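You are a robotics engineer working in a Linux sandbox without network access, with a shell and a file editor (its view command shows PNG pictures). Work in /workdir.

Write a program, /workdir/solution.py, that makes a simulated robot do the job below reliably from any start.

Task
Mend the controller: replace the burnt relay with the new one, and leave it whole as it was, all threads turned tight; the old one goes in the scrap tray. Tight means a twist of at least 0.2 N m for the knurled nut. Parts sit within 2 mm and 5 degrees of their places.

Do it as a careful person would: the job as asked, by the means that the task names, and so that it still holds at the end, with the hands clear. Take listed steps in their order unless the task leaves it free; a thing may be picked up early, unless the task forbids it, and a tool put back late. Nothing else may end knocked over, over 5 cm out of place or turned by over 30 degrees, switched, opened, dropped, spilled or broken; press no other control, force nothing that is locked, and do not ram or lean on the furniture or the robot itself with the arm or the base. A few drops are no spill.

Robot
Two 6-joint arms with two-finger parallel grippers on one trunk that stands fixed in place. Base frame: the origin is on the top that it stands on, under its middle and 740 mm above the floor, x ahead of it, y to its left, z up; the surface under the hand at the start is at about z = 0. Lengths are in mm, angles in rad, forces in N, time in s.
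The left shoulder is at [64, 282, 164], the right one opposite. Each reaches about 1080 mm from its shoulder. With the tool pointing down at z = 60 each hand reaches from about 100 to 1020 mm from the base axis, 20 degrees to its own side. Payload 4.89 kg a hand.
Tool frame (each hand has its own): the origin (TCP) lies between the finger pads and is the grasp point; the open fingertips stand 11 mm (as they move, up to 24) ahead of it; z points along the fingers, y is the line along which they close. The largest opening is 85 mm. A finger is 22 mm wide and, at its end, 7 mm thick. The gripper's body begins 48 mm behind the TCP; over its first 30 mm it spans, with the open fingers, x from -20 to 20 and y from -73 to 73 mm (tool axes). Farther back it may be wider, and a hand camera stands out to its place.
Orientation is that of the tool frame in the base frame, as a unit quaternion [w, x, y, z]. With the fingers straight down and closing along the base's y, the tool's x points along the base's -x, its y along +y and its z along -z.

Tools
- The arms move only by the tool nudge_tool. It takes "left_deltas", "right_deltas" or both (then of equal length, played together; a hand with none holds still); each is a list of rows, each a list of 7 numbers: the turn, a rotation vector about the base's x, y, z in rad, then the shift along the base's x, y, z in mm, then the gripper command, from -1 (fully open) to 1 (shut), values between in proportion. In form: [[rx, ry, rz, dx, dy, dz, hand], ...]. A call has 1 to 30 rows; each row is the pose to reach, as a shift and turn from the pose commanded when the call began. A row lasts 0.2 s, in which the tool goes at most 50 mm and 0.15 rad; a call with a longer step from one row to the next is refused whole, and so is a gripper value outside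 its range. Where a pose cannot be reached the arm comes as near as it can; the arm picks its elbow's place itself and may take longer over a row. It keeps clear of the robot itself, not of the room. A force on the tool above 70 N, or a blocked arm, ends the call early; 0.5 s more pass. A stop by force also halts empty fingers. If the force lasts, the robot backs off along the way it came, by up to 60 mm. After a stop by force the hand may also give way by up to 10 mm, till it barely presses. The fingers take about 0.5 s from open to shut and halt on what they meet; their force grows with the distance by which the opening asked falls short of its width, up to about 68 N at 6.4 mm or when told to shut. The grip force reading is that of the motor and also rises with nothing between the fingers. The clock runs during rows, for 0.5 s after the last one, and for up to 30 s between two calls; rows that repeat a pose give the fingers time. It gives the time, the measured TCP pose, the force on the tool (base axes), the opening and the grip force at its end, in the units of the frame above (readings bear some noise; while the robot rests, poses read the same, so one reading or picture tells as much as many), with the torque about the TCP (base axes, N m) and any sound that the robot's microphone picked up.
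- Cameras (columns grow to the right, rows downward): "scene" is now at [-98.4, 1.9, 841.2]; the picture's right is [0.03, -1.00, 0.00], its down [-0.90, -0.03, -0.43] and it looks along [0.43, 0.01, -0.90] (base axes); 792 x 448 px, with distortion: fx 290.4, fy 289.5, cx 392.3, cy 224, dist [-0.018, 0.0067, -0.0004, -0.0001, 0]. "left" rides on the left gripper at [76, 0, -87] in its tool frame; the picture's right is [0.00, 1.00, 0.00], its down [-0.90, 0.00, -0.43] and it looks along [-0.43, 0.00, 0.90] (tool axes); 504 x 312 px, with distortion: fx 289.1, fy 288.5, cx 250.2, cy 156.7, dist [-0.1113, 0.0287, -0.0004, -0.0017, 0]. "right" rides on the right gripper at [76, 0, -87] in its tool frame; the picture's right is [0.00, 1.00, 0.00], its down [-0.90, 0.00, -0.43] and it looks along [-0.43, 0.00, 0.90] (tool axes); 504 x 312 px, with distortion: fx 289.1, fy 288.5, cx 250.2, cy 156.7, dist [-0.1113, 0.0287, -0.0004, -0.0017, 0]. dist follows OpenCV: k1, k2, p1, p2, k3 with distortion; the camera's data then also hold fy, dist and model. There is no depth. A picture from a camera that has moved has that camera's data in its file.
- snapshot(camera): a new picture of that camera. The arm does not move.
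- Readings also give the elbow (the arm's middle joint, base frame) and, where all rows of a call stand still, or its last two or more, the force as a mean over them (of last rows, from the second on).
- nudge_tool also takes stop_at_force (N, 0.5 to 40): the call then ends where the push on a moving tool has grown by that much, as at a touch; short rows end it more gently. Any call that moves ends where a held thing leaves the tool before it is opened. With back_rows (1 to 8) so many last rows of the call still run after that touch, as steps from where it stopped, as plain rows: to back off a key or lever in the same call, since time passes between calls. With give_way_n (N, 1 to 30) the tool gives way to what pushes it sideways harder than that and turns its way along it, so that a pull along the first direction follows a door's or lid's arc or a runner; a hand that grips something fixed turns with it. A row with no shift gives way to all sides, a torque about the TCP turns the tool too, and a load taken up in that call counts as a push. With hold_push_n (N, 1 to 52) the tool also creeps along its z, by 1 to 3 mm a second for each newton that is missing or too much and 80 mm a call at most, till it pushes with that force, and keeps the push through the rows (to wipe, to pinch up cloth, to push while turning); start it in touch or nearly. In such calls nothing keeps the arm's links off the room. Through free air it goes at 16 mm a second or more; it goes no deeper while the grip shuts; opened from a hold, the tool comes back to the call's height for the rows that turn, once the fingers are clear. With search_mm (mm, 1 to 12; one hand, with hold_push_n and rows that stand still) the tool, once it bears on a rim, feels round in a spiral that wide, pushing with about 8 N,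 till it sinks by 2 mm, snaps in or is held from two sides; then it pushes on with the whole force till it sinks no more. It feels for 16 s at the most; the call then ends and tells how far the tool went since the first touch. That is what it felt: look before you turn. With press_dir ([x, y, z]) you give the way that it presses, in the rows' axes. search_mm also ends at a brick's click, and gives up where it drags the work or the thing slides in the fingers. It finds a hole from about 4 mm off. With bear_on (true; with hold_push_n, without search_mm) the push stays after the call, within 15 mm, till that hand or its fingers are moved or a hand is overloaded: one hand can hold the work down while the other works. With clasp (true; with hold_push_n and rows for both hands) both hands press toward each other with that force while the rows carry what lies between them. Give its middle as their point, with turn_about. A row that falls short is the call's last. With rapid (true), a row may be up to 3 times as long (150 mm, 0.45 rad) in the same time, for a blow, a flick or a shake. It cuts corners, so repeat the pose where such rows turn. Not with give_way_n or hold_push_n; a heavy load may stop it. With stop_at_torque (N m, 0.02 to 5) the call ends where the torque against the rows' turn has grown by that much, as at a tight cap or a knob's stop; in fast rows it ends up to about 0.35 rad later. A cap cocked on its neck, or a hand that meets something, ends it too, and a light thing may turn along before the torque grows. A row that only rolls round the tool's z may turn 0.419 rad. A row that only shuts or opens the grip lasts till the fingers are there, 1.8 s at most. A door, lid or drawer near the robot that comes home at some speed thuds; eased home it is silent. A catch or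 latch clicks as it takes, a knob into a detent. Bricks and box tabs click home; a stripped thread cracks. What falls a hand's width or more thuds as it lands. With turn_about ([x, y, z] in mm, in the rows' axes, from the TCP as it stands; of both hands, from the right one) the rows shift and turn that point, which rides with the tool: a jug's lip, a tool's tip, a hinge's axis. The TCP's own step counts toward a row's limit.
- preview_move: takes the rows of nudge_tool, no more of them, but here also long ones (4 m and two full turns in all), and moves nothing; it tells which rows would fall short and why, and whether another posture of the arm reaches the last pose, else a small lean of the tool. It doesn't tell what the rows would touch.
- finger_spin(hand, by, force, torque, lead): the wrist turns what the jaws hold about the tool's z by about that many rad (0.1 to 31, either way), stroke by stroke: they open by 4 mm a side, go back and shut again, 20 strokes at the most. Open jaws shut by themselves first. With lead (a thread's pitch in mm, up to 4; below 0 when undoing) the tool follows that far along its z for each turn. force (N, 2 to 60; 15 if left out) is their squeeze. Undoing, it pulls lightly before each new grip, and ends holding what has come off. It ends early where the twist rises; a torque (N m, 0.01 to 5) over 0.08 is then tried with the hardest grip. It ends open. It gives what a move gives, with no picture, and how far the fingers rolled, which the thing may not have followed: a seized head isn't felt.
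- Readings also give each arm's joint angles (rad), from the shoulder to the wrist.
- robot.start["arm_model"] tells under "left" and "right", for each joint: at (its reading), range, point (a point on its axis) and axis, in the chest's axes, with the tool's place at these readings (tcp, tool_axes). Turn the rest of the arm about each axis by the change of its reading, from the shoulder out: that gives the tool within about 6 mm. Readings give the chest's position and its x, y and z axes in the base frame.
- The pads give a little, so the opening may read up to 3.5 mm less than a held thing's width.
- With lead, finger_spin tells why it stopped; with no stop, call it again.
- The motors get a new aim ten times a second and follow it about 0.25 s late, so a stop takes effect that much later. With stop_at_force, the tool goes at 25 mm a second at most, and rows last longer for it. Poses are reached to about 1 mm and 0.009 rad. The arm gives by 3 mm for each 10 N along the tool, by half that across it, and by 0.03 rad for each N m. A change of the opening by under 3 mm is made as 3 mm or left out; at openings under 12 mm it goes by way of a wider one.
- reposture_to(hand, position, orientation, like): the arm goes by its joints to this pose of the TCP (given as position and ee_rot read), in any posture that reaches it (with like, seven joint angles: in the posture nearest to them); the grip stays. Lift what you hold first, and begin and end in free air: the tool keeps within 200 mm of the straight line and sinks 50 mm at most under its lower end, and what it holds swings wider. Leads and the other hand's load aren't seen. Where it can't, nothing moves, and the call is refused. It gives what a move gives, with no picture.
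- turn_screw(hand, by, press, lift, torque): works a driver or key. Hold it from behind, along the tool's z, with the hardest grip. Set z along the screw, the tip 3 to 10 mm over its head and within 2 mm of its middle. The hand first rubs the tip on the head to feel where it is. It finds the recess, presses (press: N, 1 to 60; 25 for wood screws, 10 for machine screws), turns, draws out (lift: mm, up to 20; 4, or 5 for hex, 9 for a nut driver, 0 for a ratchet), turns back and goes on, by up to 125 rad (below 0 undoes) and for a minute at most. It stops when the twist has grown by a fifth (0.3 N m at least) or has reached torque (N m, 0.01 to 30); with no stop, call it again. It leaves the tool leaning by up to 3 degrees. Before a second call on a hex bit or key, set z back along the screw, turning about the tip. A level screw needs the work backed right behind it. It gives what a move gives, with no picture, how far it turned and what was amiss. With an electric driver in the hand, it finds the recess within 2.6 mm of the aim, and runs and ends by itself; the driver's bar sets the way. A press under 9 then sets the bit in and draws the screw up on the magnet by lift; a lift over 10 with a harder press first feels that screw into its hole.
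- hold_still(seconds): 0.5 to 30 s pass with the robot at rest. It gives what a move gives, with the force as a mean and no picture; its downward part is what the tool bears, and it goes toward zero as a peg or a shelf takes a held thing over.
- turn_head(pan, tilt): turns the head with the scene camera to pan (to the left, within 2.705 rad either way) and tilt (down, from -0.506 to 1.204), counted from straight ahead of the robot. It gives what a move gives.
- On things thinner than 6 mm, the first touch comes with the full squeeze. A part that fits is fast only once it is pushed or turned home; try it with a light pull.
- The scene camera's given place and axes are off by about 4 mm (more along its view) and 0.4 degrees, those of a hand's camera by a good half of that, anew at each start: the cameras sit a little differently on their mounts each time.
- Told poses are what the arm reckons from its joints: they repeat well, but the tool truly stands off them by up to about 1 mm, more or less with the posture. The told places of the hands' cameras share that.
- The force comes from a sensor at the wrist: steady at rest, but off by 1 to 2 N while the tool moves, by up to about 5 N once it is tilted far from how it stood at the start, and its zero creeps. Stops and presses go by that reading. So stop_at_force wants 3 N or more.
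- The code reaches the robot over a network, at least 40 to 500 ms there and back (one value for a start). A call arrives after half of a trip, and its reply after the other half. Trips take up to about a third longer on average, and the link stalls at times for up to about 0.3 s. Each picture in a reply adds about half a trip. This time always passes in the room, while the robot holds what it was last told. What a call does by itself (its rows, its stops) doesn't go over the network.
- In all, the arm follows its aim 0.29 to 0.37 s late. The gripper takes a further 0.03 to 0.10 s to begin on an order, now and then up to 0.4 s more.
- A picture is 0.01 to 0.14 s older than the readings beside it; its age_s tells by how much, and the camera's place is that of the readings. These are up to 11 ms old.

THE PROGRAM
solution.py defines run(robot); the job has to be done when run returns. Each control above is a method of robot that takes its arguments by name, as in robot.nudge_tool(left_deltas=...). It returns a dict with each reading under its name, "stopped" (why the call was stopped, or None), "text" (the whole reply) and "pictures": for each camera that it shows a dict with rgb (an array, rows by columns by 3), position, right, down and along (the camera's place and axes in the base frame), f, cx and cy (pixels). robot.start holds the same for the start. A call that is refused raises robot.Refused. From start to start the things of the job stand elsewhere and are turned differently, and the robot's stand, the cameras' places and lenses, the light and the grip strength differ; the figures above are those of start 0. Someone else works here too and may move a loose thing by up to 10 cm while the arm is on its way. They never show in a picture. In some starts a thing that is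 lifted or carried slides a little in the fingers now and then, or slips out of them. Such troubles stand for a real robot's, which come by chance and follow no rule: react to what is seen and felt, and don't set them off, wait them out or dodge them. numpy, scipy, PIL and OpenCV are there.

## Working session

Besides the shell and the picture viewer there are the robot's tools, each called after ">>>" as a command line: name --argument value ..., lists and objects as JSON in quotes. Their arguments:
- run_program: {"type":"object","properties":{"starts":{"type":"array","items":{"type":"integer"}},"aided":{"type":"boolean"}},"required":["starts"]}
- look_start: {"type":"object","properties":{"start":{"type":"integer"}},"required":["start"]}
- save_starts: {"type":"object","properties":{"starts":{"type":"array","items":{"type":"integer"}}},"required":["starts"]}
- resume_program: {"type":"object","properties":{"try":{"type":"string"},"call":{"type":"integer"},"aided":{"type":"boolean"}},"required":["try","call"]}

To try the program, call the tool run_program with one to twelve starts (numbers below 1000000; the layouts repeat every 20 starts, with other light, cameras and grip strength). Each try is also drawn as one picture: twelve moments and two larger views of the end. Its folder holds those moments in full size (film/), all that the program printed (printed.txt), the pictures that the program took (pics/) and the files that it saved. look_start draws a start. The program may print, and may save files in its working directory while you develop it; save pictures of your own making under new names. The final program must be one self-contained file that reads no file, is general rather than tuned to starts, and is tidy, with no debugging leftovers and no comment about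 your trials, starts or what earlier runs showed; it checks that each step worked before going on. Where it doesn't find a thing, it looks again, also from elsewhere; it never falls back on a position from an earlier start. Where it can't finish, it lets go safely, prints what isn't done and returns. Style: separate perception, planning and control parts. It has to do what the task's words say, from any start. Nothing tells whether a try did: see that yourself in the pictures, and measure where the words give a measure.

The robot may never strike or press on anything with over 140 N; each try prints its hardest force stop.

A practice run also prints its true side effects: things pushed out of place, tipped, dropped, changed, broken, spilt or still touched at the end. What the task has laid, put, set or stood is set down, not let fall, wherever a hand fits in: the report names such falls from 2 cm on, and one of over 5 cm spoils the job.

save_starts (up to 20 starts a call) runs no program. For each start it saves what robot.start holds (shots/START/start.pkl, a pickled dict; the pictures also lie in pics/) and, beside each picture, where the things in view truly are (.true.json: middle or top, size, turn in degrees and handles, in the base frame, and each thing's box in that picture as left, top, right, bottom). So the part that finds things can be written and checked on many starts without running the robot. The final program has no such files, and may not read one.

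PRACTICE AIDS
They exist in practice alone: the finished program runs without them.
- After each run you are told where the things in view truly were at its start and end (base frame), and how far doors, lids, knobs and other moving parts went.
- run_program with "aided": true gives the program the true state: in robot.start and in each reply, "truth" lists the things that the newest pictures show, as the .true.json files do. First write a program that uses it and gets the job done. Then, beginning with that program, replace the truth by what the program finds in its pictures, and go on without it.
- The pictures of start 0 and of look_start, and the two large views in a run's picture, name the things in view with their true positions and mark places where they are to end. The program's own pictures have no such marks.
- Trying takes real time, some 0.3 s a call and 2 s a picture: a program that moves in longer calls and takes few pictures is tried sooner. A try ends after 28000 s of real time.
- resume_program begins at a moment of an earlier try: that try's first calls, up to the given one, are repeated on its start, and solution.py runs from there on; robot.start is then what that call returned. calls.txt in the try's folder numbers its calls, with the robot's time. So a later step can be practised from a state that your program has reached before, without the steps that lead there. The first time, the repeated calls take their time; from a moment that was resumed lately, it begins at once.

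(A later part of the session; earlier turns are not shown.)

View /workdir/tmp/all.png

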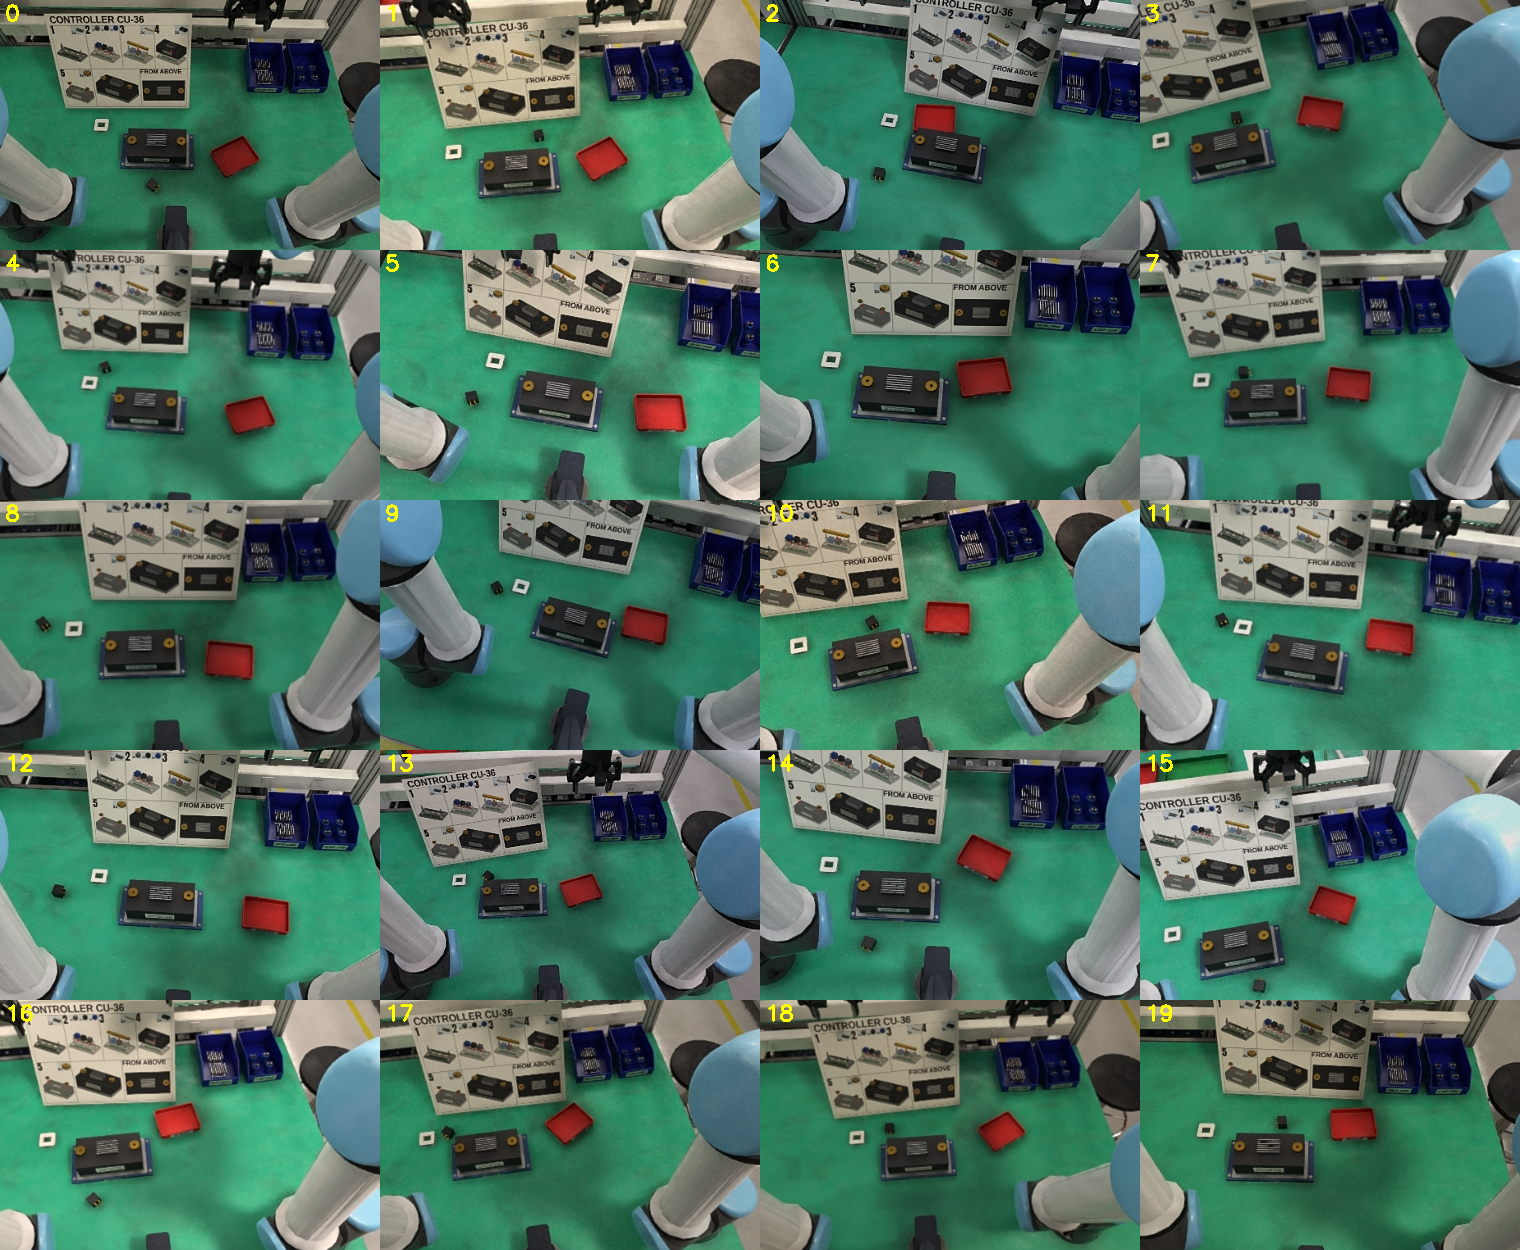

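```bash
cd /workdir && mkdir -p dev && cat > dev/base.py <<'EOF'
import numpy as np, cv2, pickle
from scipy.spatial.transform import Rotation as Rot
np.set_printoptions(precision=2, suppress=True, linewidth=200)
DOWN = np.array([[-1.,0,0],[0,1,0],[0,0,-1]])
def Rz(a): return Rot.from_rotvec([0,0,a]).as_matrix()
def Ry(a): return Rot.from_rotvec([0,a,0]).as_matrix()
def Rx(a): return Rot.from_rotvec([a,0,0]).as_matrix()
def q2R(q): return Rot.from_quat([q[1],q[2],q[3],q[0]]).as_matrix()
def R2q(R):
    x,y,z,w=Rot.from_matrix(R).as_quat(); return [w,x,y,z]
rad=np.radians
def gcmd(w): return float(np.clip(1-2*w/85.,-1,1))
class Arm:
    def __init__(s, robot, side):
        s.r=robot; s.side=side; s.last=robot.start
        s.g=-1. if robot.start[side+'_gripper_width']>83 else gcmd(robot.start[side+'_gripper_width'])
        s.sync()
    def sync(s):
        s.cp=s.p.copy(); s.cR=s.R.copy()
    @property
    def p(s): return np.array(s.last[s.side+'_position'],float)
    @property
    def R(s): return q2R(s.last[s.side+'_ee_rot'])
    @property
    def F(s): return np.array(s.last[s.side+'_wrist_force'],float)
    @property
    def M(s): return np.array(s.last[s.side+'_moment'],float)
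    @property
    def w(s): return s.last[s.side+'_gripper_width']
    def say(s,t=''):
        print(t,s.side,'t',s.last['time'],'p',s.p,'err',s.p-s.cp,'rerr',np.degrees(Rot.from_matrix(s.R@s.cR.T).as_rotvec()),'F',s.F,'M',s.M,'w',s.w,'gf',s.last[s.side+'_finger_force'],'stop',s.last['stopped'],'q',s.last[s.side+'_joint angles'], {k:v for k,v in s.last.items() if 'sound' in k})
    def rows(s,rows,**k):
        s.last=s.r.nudge_tool(**{s.side+'_deltas':[[float(x) for x in r] for r in rows]},**k)
        return s.last
    def go(s,p=None,R=None,w=None,step=45,rstep=0.14,hold=0,**k):
        p=s.cp if p is None else np.array(p,float); R=s.cR if R is None else R
        if w is not None: s.g=gcmd(w)
        while True:
            d=p-s.cp; rv=Rot.from_matrix(R@s.cR.T).as_rotvec()
            n=max(1,int(np.ceil(max(np.linalg.norm(d)/step,np.linalg.norm(rv)/rstep))))
            m=min(n,30-hold)
            rows=[[*(rv*i/n),*(d*i/n),s.g] for i in range(1,m+1)]
            if m==n: rows+= [rows[-1]]*hold
            s.rows(rows,**k)
            if s.last['stopped']:
                s.sync(); return False
            s.cp=s.cp+d*m/n; s.cR=Rot.from_rotvec(rv*m/n).as_matrix()@s.cR
            if m==n: return True
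    def grip(s,w,n=1):
        s.g=gcmd(w); return s.rows([[0,0,0,0,0,0,s.g]]*n)
    def snap(s,name=None,cam=None):
        cam=cam or s.side
        r=s.r.snapshot(camera=cam); pic=r['pictures'][cam]
        if name:
            pickle.dump(dict(pic=pic,truth=r.get('truth'),read={k:v for k,v in r.items() if k not in('pictures','truth')}),open(name+'.pkl','wb'))
        s.truth=r.get('truth')
        return pic
    def cam_at(s,target,R,dist):
        along=R@np.array([-0.431,0,0.902])
        return np.array(target,float)-along*dist-R@np.array([76,0,-87.])
def things(tr,name): 
    if isinstance(tr,dict): tr=tr.get('things',tr)
    return [t for t in tr if t['name']==name]
EOF
cat > dev/e1.py <<'EOF'
def run(robot):
    print(robot.start.get('truth'))
    L=Arm(robot,'left')
    L.go([330,250,360]); L.say()
    print(L.last.keys()); print(L.last['text']); print(L.last['pictures'].keys())
    R=Ry(rad(-25))@DOWN
    i=0
    for y,z,x in [(320,180,535),(220,180,535),(120,180,535),(30,180,535),(60,70,470),(190,70,470),(320,70,470)]:
        L.go(L.cam_at([x,y,z],R,185),R); L.say(); L.snap(f'leaf{i}'); i+=1
    L.go([300,200,250],DOWN)
    for t,d in [([270,60,70],230),([360,240,10],180),([154,68,14],200)]:
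        p=L.cam_at(t,DOWN,d)
        L.go([p[0],p[1],200]); L.go(p); L.say(); L.snap(f'v{i}'); i+=1
        print(L.truth)
        L.go([p[0],p[1],200])
EOF
cat dev/base.py dev/e1.py > solution.py
```

```text
(no output)
```

>>> run_program --starts '[0]' --aided true

```text
start 0: the program ran to its end; ended at 32 s after 28 calls; force stops 0; side effects: none; picture: runs/003_start0/film.png
truly, at the start (base frame, mm): finned lid middle [270.0, 60.0, 56.0], turned -90.0 degrees; new relay middle [154.0, 68.0, 14.0], turned -125.0 degrees; knurled nut middle [270.0, 132.0, 78.0], turned -90.0 degrees; knurled nut middle [270.0, -12.0, 78.0], turned -90.0 degrees; scrap tray top [254.0, -179.0, 4.0], turned -62.0 degrees; parts bin middle [590.0, -305.0, 35.0], turned -91.0 degrees; heat sink middle [560.0, -306.0, 14.0], turned -91.0 degrees; heat sink middle [619.0, -305.0, 14.0], turned -92.0 degrees; leaflet middle [525.0, 173.0, 133.0], turned -89.0 degrees; capacitor middle [545.0, -428.0, 23.0], turned -88.0 degrees; capacitor middle [588.0, -428.0, 23.0], turned -87.0 degrees; parts bin middle [590.0, -450.0, 35.0], turned -88.0 degrees; capacitor middle [547.0, -474.0, 23.0], turned -90.0 degrees; scrap tray middle [254.0, -179.0, 11.0], turned -62.0 degrees; capacitor middle [590.0, -473.0, 23.0], turned -88.0 degrees; controller base middle [270.0, 60.0, 44.0], turned -90.0 degrees
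truly, at the end (base frame, mm): finned lid middle [270.0, 60.0, 56.0], turned -90.0 degrees; new relay middle [154.0, 68.0, 14.0], turned -125.0 degrees; knurled nut middle [270.0, -12.0, 78.0], turned -90.0 degrees; scrap tray top [254.0, -179.0, 4.0], turned -62.0 degrees; controller base middle [270.0, 60.0, 44.0], turned -90.0 degrees; parts bin middle [590.0, -305.0, 35.0], turned -91.0 degrees; heat sink middle [560.0, -306.0, 14.0], turned -91.0 degrees; heat sink middle [619.0, -305.0, 14.0], turned -92.0 degrees; scrap tray middle [254.0, -179.0, 11.0], turned -62.0 degrees; capacitor middle [545.0, -428.0, 23.0], turned -88.0 degrees; capacitor middle [588.0, -428.0, 23.0], turned -87.0 degrees; parts bin middle [590.0, -450.0, 35.0], turned -88.0 degrees; capacitor middle [547.0, -474.0, 23.0], turned -90.0 degrees; capacitor middle [590.0, -473.0, 23.0], turned -88.0 degrees; leaflet middle [525.0, 173.0, 133.0], turned -89.0 degrees
z': [0.0, 22.0]}, {'name': 'capacitor', 'centre': [590.0, -473.0, 23.0], 'size': [24.0, 24.0, 40.0], 'yaw': -88.0, 'tilt': 0, 'foot_top_z': [3.0, 43.0]}]
 left t 29.9 p [144.   68.2 108. ] err [0.2 0.2 0.6] rerr [-0.    0.11  0.23] F [-0.1 -0.9  0.3] M [ 0.12 -0.02  0.  ] w 85.3 gf 0.1 stop None q [0.955, -0.19, 0.0, 2.391, 2.199, 1.569, 0.958] {}
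[{'name': 'finned lid', 'centre': [270.0, 60.0, 56.0], 'size': [176.0, 92.0, 67.0], 'yaw': -90.0, 'tilt': 0, 'foot_top_z': [22.0, 89.0]}, {'name': 'new relay', 'centre': [154.0, 68.0, 14.0], 'size': [28.0, 28.0, 34.0], 'yaw': -125.0, 'tilt': 90, 'foot_top_z': [0.0, 28.0]}, {'name': 'knurled nut', 'centre': [270.0, 132.0, 78.0], 'size': [26.0, 26.0, 14.0], 'yaw': -90.0, 'tilt': 0, 'foot_top_z': [71.0, 85.0]}, {'name': 'knurled nut', 'centre': [270.0, -12.0, 78.0], 'size': [26.0, 26.0, 14.0], 'yaw': -90.0, 'tilt': 0, 'foot_top_z': [71.0, 85.0]}, {'name': 'scrap tray', 'top': [254.0, -179.0, 4.0], 'size': [116.0, 88.0], 'yaw': -62.0}, {'name': 'controller base', 'centre': [270.0, 60.0, 44.0], 'size': [176.0, 92.0, 68.0], 'yaw': -90.0, 'tilt': 0, 'foot_top_z': [10.0, 78.0]}, {'name': 'parts bin', 'centre': [590.0, -305.0, 35.0], 'size': [120.0, 170.0, 70.0], 'yaw': -91.0, 'tilt': 0, 'foot_top_z': [0.0, 70.0]}, {'name': 'heat sink', 'centre': [560.0, -306.0, 14.0], 'size': [50.0, 40.0, 22.0], 'yaw': -91.0, 'tilt': 0, 'foot_top_z': [3.0, 25.0]}, {'name': 'scrap tray', 'centre': [254.0, -179.0, 11.0], 'size': [124.0, 96.0, 22.0], 'yaw': -62.0, 'tilt': 0, 'foot_top_z': [0.0, 22.0]}, {'name': 'heat sink', 'centre': [619.0, -305.0, 14.0], 'size': [50.0, 40.0, 22.0], 'yaw': -92.0, 'tilt': 0, 'foot_top_z': [3.0, 25.0]}, {'name': 'capacitor', 'centre': [545.0, -428.0, 23.0], 'size': [24.0, 24.0, 40.0], 'yaw': -88.0, 'tilt': 0, 'foot_top_z': [3.0, 43.0]}, {'name': 'capacitor', 'centre': [588.0, -428.0, 23.0], 'size': [24.0, 24.0, 40.0], 'yaw': -87.0, 'tilt': 0, 'foot_top_z': [3.0, 43.0]}, {'name': 'parts bin', 'centre': [590.0, -450.0, 35.0], 'size': [120.0, 170.0, 70.0], 'yaw': -88.0, 'tilt': 0, 'foot_top_z': [0.0, 70.0]}, {'name': 'capacitor', 'centre': [547.0, -474.0, 23.0], 'size':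 [24.0, 24.0, 40.0], 'yaw': -90.0, 'tilt': 0, 'foot_top_z': [3.0, 43.0]}, {'name': 'capacitor', 'centre': [590.0, -473.0, 23.0], 'size': [24.0, 24.0, 40.0], 'yaw': -88.0, 'tilt': 0, 'foot_top_z': [3.0, 43.0]}, {'name': 'leaflet', 'centre': [525.0, 173.0, 133.0], 'size': [420.0, 193.0, 265.0], 'yaw': -89.0, 'tilt': 0, 'foot_top_z': [0.0, 265.0]}]
```

```bash
cd /workdir && ls -R runs/003_start0; cut -c1-400 runs/003_start0/printed.txt; cat runs/003_start0/calls.txt | cut -c1-200
```

```text
runs/003_start0:
calls.txt
film
film.png
leaf0.pkl
leaf1.pkl
leaf2.pkl
leaf3.pkl
leaf4.pkl
leaf5.pkl
leaf6.pkl
pics
printed.txt
solution.py
v7.pkl
v8.pkl
v9.pkl

runs/003_start0/film:
00_0s.png
01_5s.png
02_5s.png
03_12s.png
04_12s.png
05_17s.png
06_17s.png
07_23s.png
08_23s.png
09_29s.png
10_29s.png
11_32s.png

runs/003_start0/pics:
000_left.json
000_left.png
000_right.json
000_right.png
000_scene.json
000_scene.png
004_left.json
004_left.png
006_left.json
006_left.png
008_left.json
008_left.png
010_left.json
010_left.png
013_left.json
013_left.png
015_left.json
015_left.png
017_left.json
017_left.png
022_left.json
022_left.png
027_left.json
027_left.png
032_left.json
032_left.png
[{'name': 'finned lid', 'centre': [270.0, 60.0, 56.0], 'size': [176.0, 92.0, 67.0], 'yaw': -90.0, 'tilt': 0, 'foot_top_z': [22.0, 89.0]}, {'name': 'new relay', 'centre': [154.0, 68.0, 14.0], 'size': [28.0, 28.0, 34.0], 'yaw': -125.0, 'tilt': 90, 'foot_top_z': [0.0, 28.0]}, {'name': 'knurled nut', 'centre': [270.0, 132.0, 78.0], 'size': [26.0, 26.0, 14.0], 'yaw': -90.0, 'tilt': 0, 'foot_top_z': [71
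 left t 2.6 p [331.  249.9 360. ] err [ 1.  -0.1  0. ] rerr [0. 0. 0.] F [-0.8 -0.4  0.4] M [ 0.04 -0.11 -0.01] w 85.3 gf 0.1 stop None q [0.127, -0.482, 0.0, 1.895, 1.415, 1.569, 0.129] {}
dict_keys(['stopped', 'text', 'time', 'left_position', 'left_ee_rot', 'left_wrist_force', 'left_moment', 'left_gripper_width', 'left_finger_force', 'left_joint angles', 'left_elbow', 'right_position', 'right_ee_rot', 'right_wrist_force', 'right_moment', 'right_gripper_width', 'right_finger_force', 'right_joint angles', 'right_elbow', "left joints allow a turn about the tool's z of", 'chest positio
time: 2.6
left_position: [331.0, 249.9, 360.0]
left_ee_rot: [0.001, -0.002, 1.0, -0.001]
left_wrist_force: [-0.8, -0.4, 0.4]
left_moment: [0.04, -0.11, -0.01]
left_gripper_width: 85.3
left_finger_force: 0.1
left_joint angles: [0.127, -0.482, 0.0, 1.895, 1.415, 1.569, 0.129]
left_elbow: [-137.1, 438.2, 540.8]
right_position: [528.6, -188.1, 273.0]
right_ee_rot: [0.0, 0.0, 1.0, 0.0]
right_wrist_force: [0.0, 0.0, 0.2]
right_moment: [0.0, 0.0, 0.0]
right_gripper_width: 85.3
right_finger_force: 0.0
right_joint angles: [0.201, 0.047, 0.0, 1.712, 1.759, 1.571, 0.201]
right_elbow: [78.0, -409.0, 589.1]
left joints allow a turn about the tool's z of: [3.142, -2.793]
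chest position: [-0.1, -0.1, 163.8]
chest axes: [[1.0, 0.0, 0.0], [0.0, 1.0, 0.0], [0.0, 0.0, 1.0]]
head pan, tilt: [0.031, 1.129]
dict_keys([])
 left t 5.3 p [498.2 319.8 250.4] err [ 0.34 -0.2  -0.41] rerr [0.11 0.04 0.02] F [-0.6 -0.3  3.2] M [0.05 0.09 0.03] w 85.3 gf 0.0 stop None q [-0.101, -0.318, 0.0, 2.253, 2.37, 1.531, -0.091] {}
 left t 7.0 p [497.9 219.4 250.8] err [ 0.04 -0.6  -0.01] rerr [0.2  0.04 0.16] F [ 0.2 -0.9  2.5] M [0.12 0.16 0.07] w 85.3 gf 0.1 stop None q [0.192, -0.201, 0.0, 2.168, 2.395, 1.655, 0.175] {}
 left t 8.7 p [498.1 119.6 251.2] err [ 0.24 -0.4   0.39] rerr [0.2  0.04 0.16] F [-0.2 -0.6  2.2] M [0.08 0.11 0.05] w 85.3 gf 0.0 stop None q [0.429, -0.049, 0.0, 2.03, 2.379, 1.751, 0.394] {}
 left t 10.2 p [497.8  29.5 251. ] err [-0.06 -0.5   0.19] rerr [0.2  0.18 0.16] F [-0.3 -0.4  2.3] M [0.05 0.09 0.03] w 85.3 gf 0.1 stop None q [0.599, 0.103, 0.0, 1.866, 2.33, 1.813, 0.557] {}
 left t 11.8 p [433.   60.3 141.1] err [0.14 0.3  0.29] rerr [-0.02  0.04  0.11] F [ 0.1 -1.1  2.5] M [0.15 0.15 0.09] w 85.3 gf 0.0 stop None q [0.623, 0.105, 0.0, 2.197, 2.663, 1.82, 0.579] {}
 left t 13.5 p [432.5 189.9 140.6] err [-0.36 -0.1  -0.21] rerr [-0.25  0.04  0.06] F [ 0.1 -0.4  3.3] M [0.08 0.19 0.03] w 85.3 gf 0.0 stop None q [0.316, -0.119, 0.0, 2.436, 2.735, 1.7, 0.29] {}
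 left t 15.2 p [433.5 319.8 141.1] err [ 0.64 -0.2   0.29] rerr [-0.14  0.04  0.09] F [ 0.3 -0.8  3.6] M [0.12 0.23 0.06] w 85.3 gf 0.1 stop None q [-0.129, -0.333, 0.0, 2.587, 2.686, 1.515, -0.117] {}
 left t 20.0 p [247.2  60.1 190.7] err [0.33 0.1  0.24] rerr [-0.    0.11  0.23] F [-0.6 -0.7  0.7] M [ 0.09 -0.08  0.02] w 85.3 gf 0.1 stop None q [0.754, -0.188, 0.0, 2.149, 1.958, 1.569, 0.757] {}
[{'name': 'finned lid', 'centre': [270.0, 60.0, 56.0], 'size': [176.0, 92.0, 67.0], 'yaw': -90.0, 'tilt': 0, 'foot_top_z': [22.0, 89.0]}, {'name': 'new relay', 'centre': [154.0, 68.0, 14.0], 'size': [28.0, 28.0, 34.0], 'yaw': -125.0, 'tilt': 90, 'foot_top_z': [0.0, 28.0]}, {'name': 'knurled nut', 'centre': [270.0, 132.0, 78.0], 'size': [26.0, 26.0, 14.0], 'yaw': -90.0, 'tilt': 0, 'foot_top_z': [71
 left t 24.5 p [358.4 239.5  85.8] err [-0.02 -0.5   0.44] rerr [-0.    0.11  0.23] F [-0.6 -1.2  0. ] M [ 0.16 -0.1   0.01] w 85.3 gf 0.1 stop None q [0.15, -0.18, 0.0, 2.456, 2.274, 1.571, 0.154] {}
[{'name': 'finned lid', 'centre': [270.0, 60.0, 56.0], 'size': [176.0, 92.0, 67.0], 'yaw': -90.0, 'tilt': 0, 'foot_top_z': [22.0, 89.0]}, {'name': 'new relay', 'centre': [154.0, 68.0, 14.0], 'size': [28.0, 28.0, 34.0], 'yaw': -125.0, 'tilt': 90, 'foot_top_z': [0.0, 28.0]}, {'name': 'knurled nut', 'centre': [270.0, 132.0, 78.0], 'size': [26.0, 26.0, 14.0], 'yaw': -90.0, 'tilt': 0, 'foot_top_z': [71
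 left t 29.9 p [144.   68.2 108. ] err [0.2 0.2 0.6] rerr [-0.    0.11  0.23] F [-0.1 -0.9  0.3] M [ 0.12 -0.02  0.  ] w 85.3 gf 0.1 stop None q [0.955, -0.19, 0.0, 2.391, 2.199, 1.569, 0.958] {}
[{'name': 'finned lid', 'centre': [270.0, 60.0, 56.0], 'size': [176.0, 92.0, 67.0], 'yaw': -90.0, 'tilt': 0, 'foot_top_z': [22.0, 89.0]}, {'name': 'new relay', 'centre': [154.0, 68.0, 14.0], 'size': [28.0, 28.0, 34.0], 'yaw': -125.0, 'tilt': 90, 'foot_top_z': [0.0, 28.0]}, {'name': 'knurled nut', 'centre': [270.0, 132.0, 78.0], 'size': [26.0, 26.0, 14.0], 'yaw': -90.0, 'tilt': 0, 'foot_top_z': [71
1 2.6 s nudge_tool
2 5.3 s nudge_tool
3 5.5 s snapshot
4 7.0 s nudge_tool
5 7.2 s snapshot
6 8.7 s nudge_tool
7 8.9 s snapshot
8 10.2 s nudge_tool
9 10.3 s snapshot
10 11.8 s nudge_tool
11 12.0 s snapshot
12 13.5 s nudge_tool
13 13.7 s snapshot
14 15.2 s nudge_tool
15 15.4 s snapshot
16 17.3 s nudge_tool
17 18.9 s nudge_tool
18 20.0 s nudge_tool
19 20.1 s snapshot
20 21.2 s nudge_tool
21 23.0 s nudge_tool
22 24.5 s nudge_tool
23 24.6 s snapshot
24 26.3 s nudge_tool
25 28.5 s nudge_tool
26 29.9 s nudge_tool
27 30.2 s snapshot
28 31.6 s nudge_tool
```

View /workdir/runs/003_start0/film.png

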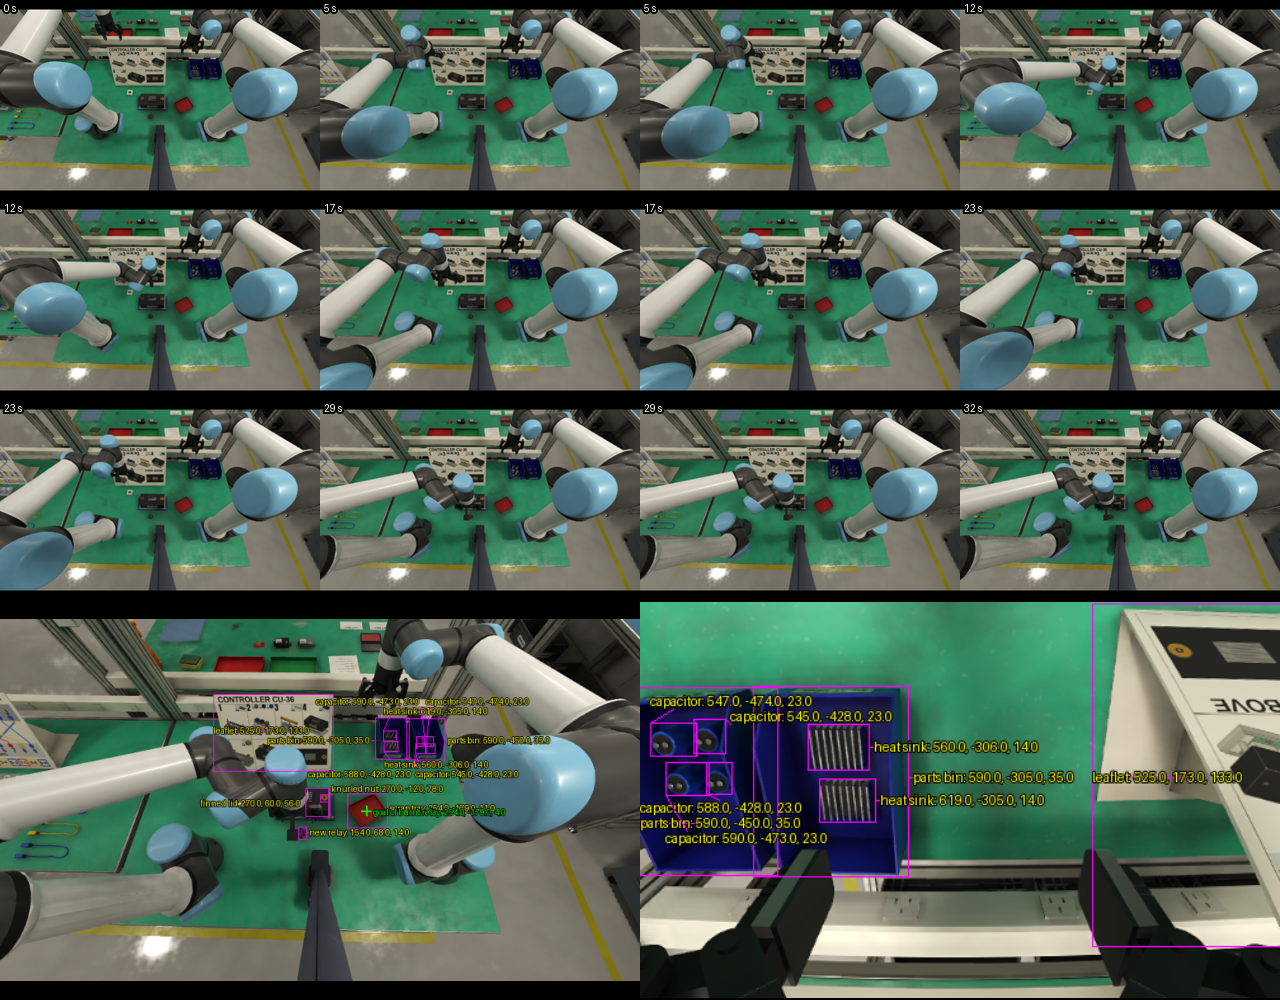

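```bash
cd /workdir && cat > dev/mont.py <<'EOF'
import sys,cv2,numpy as np,pickle,os
# usage: mont.py out cols scale rot files...
out,cols,sc,rot=sys.argv[1],int(sys.argv[2]),float(sys.argv[3]),int(sys.argv[4])
ims=[]
for f in sys.argv[5:]:
    if f.endswith('.pkl'): im=pickle.load(open(f,'rb'))['pic']['rgb'][:,:,::-1].copy()
    else: im=cv2.imread(f)
    if rot: im=im[::-1,::-1].copy()
    im=cv2.resize(im,None,fx=sc,fy=sc,interpolation=cv2.INTER_CUBIC if sc>=1 else cv2.INTER_AREA)
    cv2.putText(im,'/'.join(f.split('/')[-3:]).replace('runs/','').replace('pics/',''),(5,15),0,0.45,(0,255,255),1)
    ims.append(im)
h=max(i.shape[0] for i in ims); w=max(i.shape[1] for i in ims)
ims=[np.pad(i,((0,h-i.shape[0]),(0,w-i.shape[1]),(0,0))) for i in ims]
while len(ims)%cols: ims.append(ims[0]*0)
cv2.imwrite(out,np.vstack([np.hstack(ims[i:i+cols]) for i in range(0,len(ims),cols)]))
EOF
python3 dev/mont.py tmp/a.png 2 1.9 1 runs/003_start0/leaf[0-3].pkl;python3 dev/mont.py tmp/b.png 2 1.9 1 runs/003_start0/leaf[4-6].pkl runs/003_start0/v*.pkl
```

```text
(no output)
```

View /workdir/tmp/a.png

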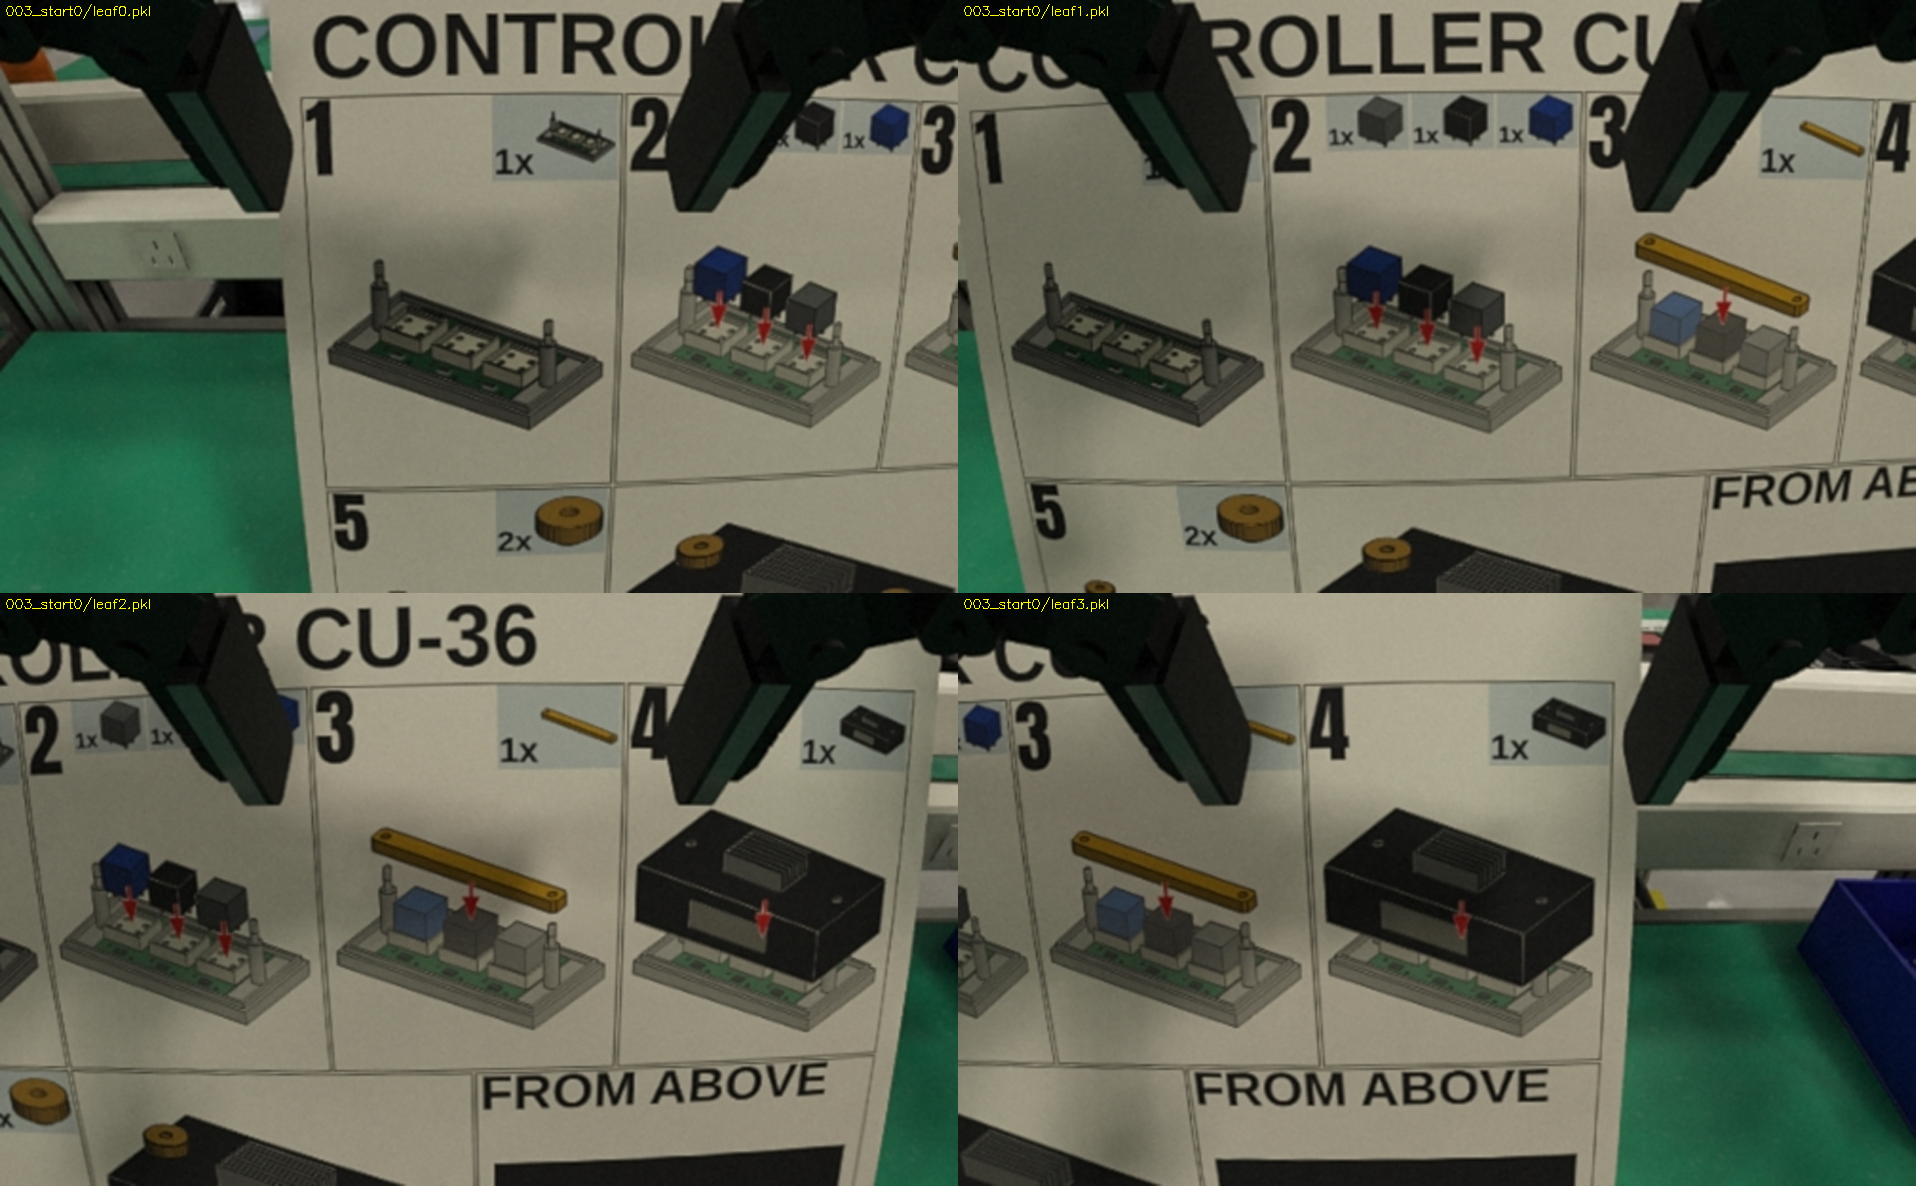

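View /workdir/tmp/b.png

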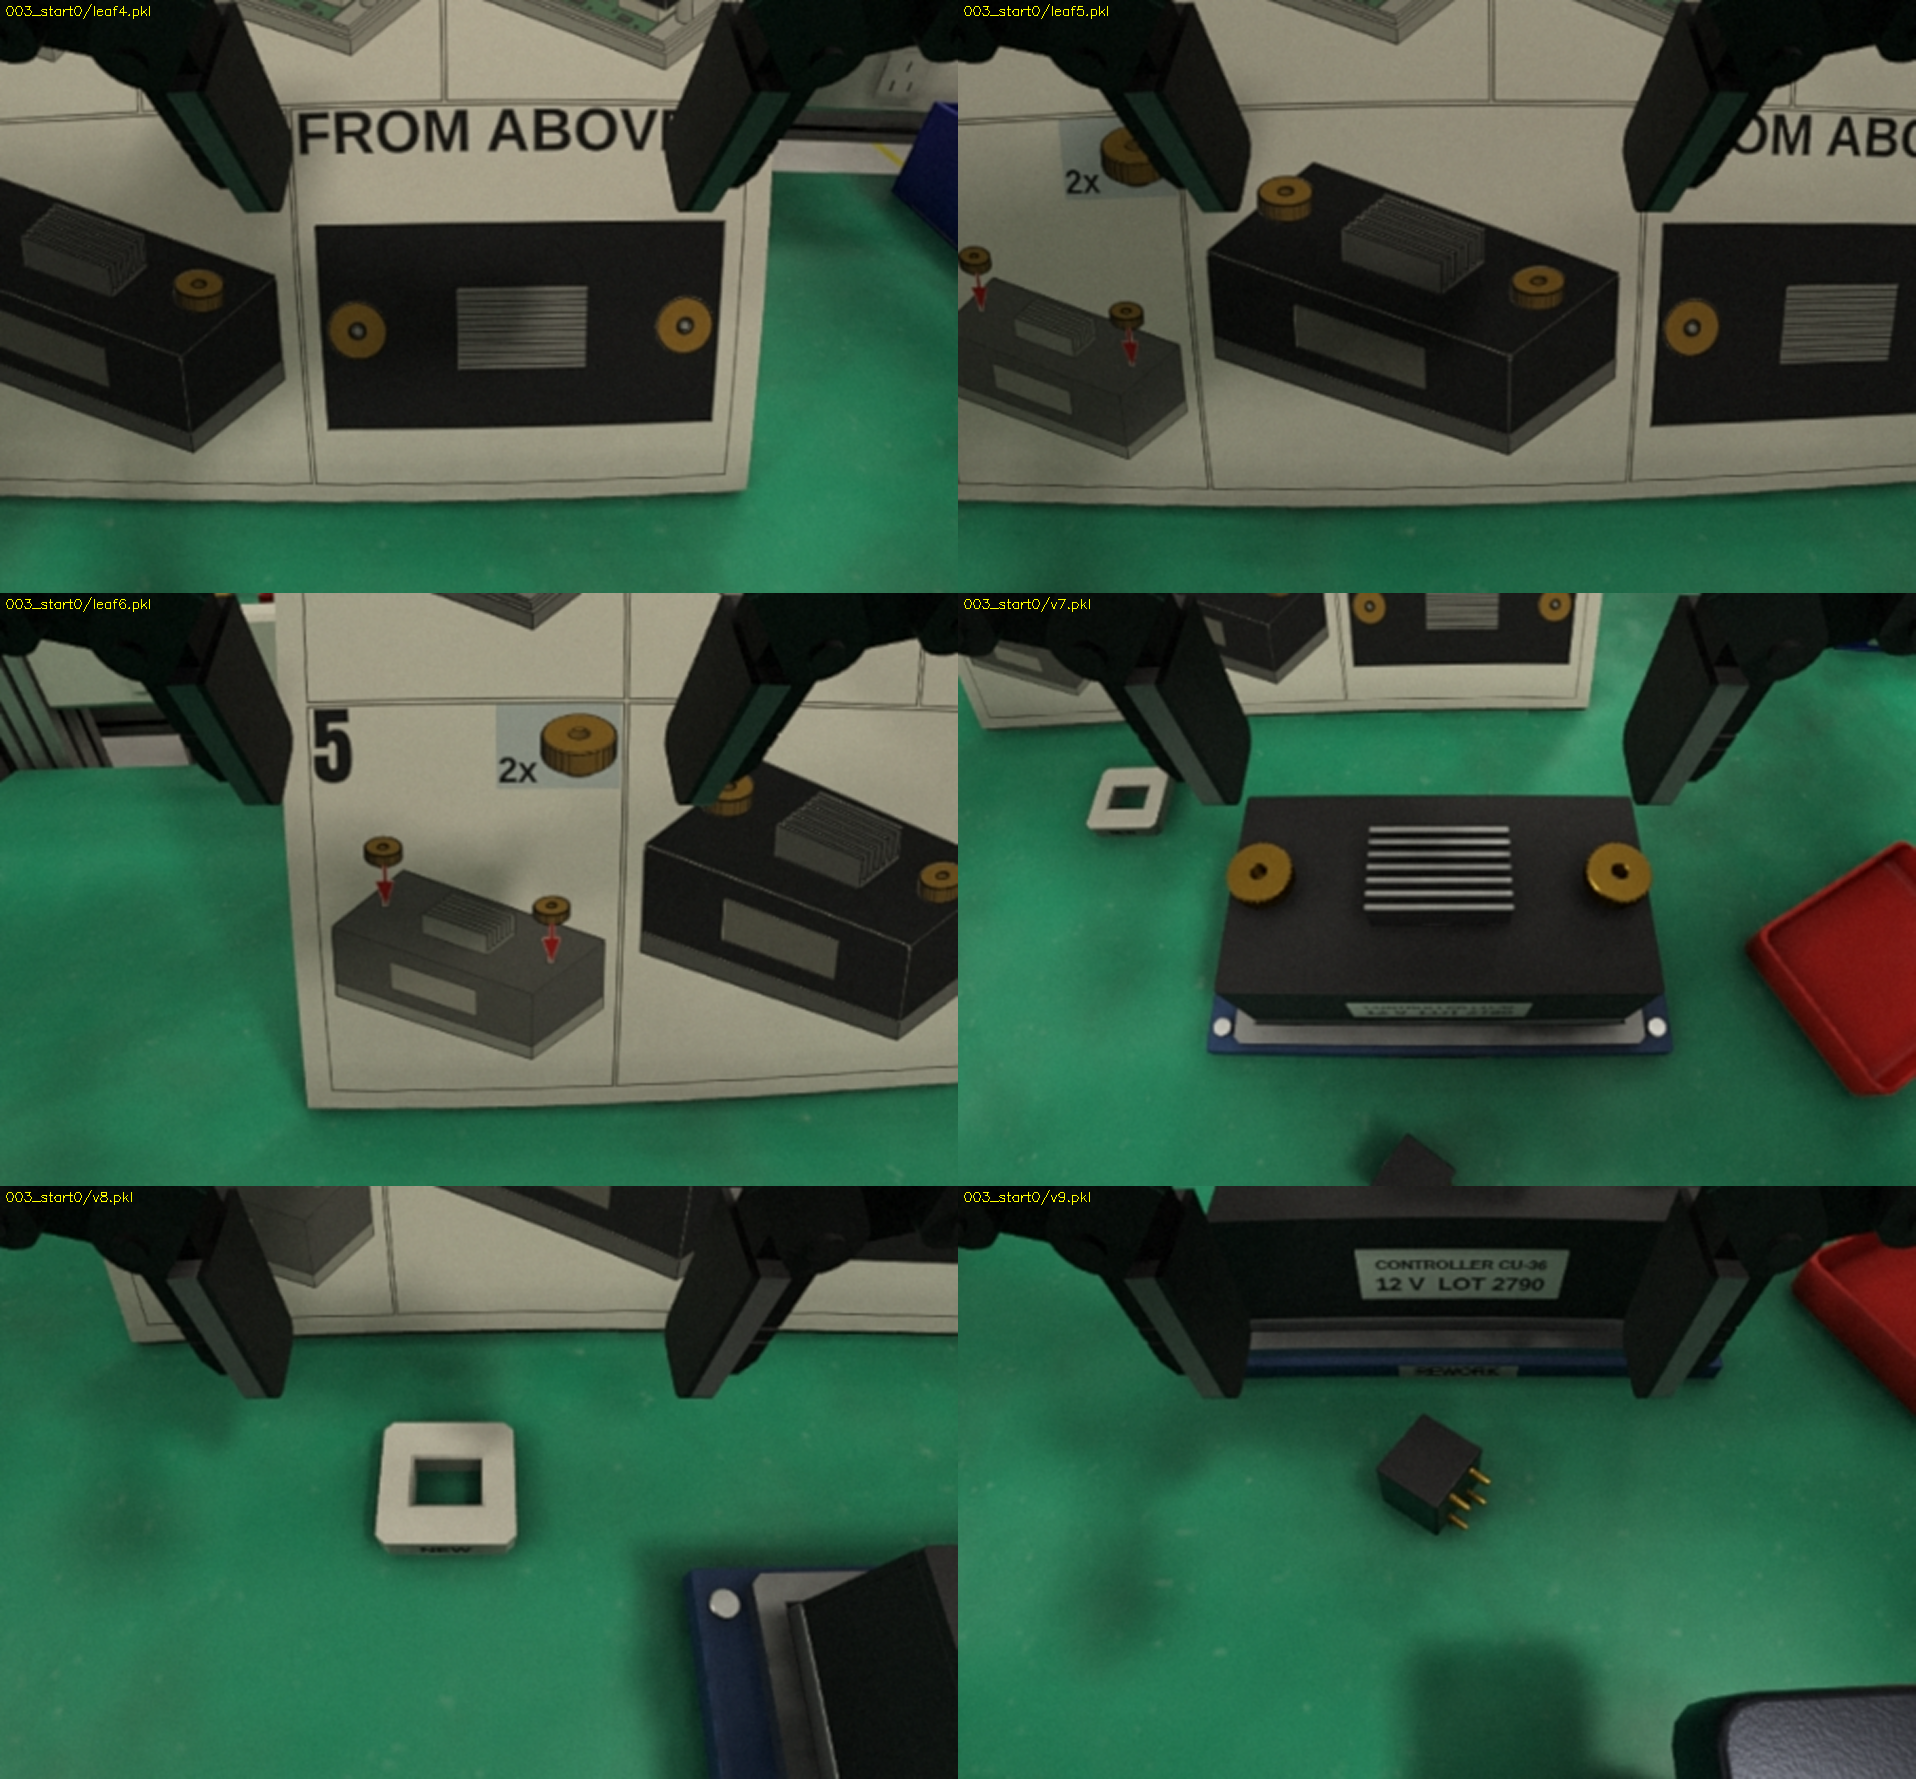

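```bash
cd /workdir && cat > dev/e2.py <<'EOF'
def extra(r):
    std=('time','left_','right_','chest','head pan')
    return ' | '.join(l for l in r['text'].split('\n') if not l.startswith(std))
def show(tr,names=('knurled nut','finned lid','burnt relay','new relay')):
    for t in tr:
        if t['name'] not in ('capacitor','heat sink','parts bin','leaflet','scrap tray'): print('    ',t)
def run(robot):
    L=Arm(robot,'left')
    L.go([300,330,360]); 
    L.go([300,330,60],DOWN)
    for w in (85,60,40,28,14):
        L.go([300,330,35],w=w,hold=3); L.say('above')
        L.go([300,330,5],step=2,stop_at_force=5); L.say(f'touch {w}'); print(extra(L.last))
        L.last=robot.hold_still(seconds=0.5); L.say('held')
    L.go([300,330,160],DOWN,w=45)
    L.go([270,132,160]); L.snap('n0'); 
    L.go([270,132,120]); L.snap('n1'); 
    L.go([270,132,98]); L.snap('n2'); L.say()
    for i in range(4):
        L.last=robot.finger_spin(hand='left',by=-12,force=30,lead=-1.0); L.say('spin'); print(extra(L.last))
        L.snap(f's{i}'); show(L.truth)
        if L.last['left_finger_force']>5: break
EOF
cat dev/base.py dev/e2.py > solution.py
```

```text
(no output)
```

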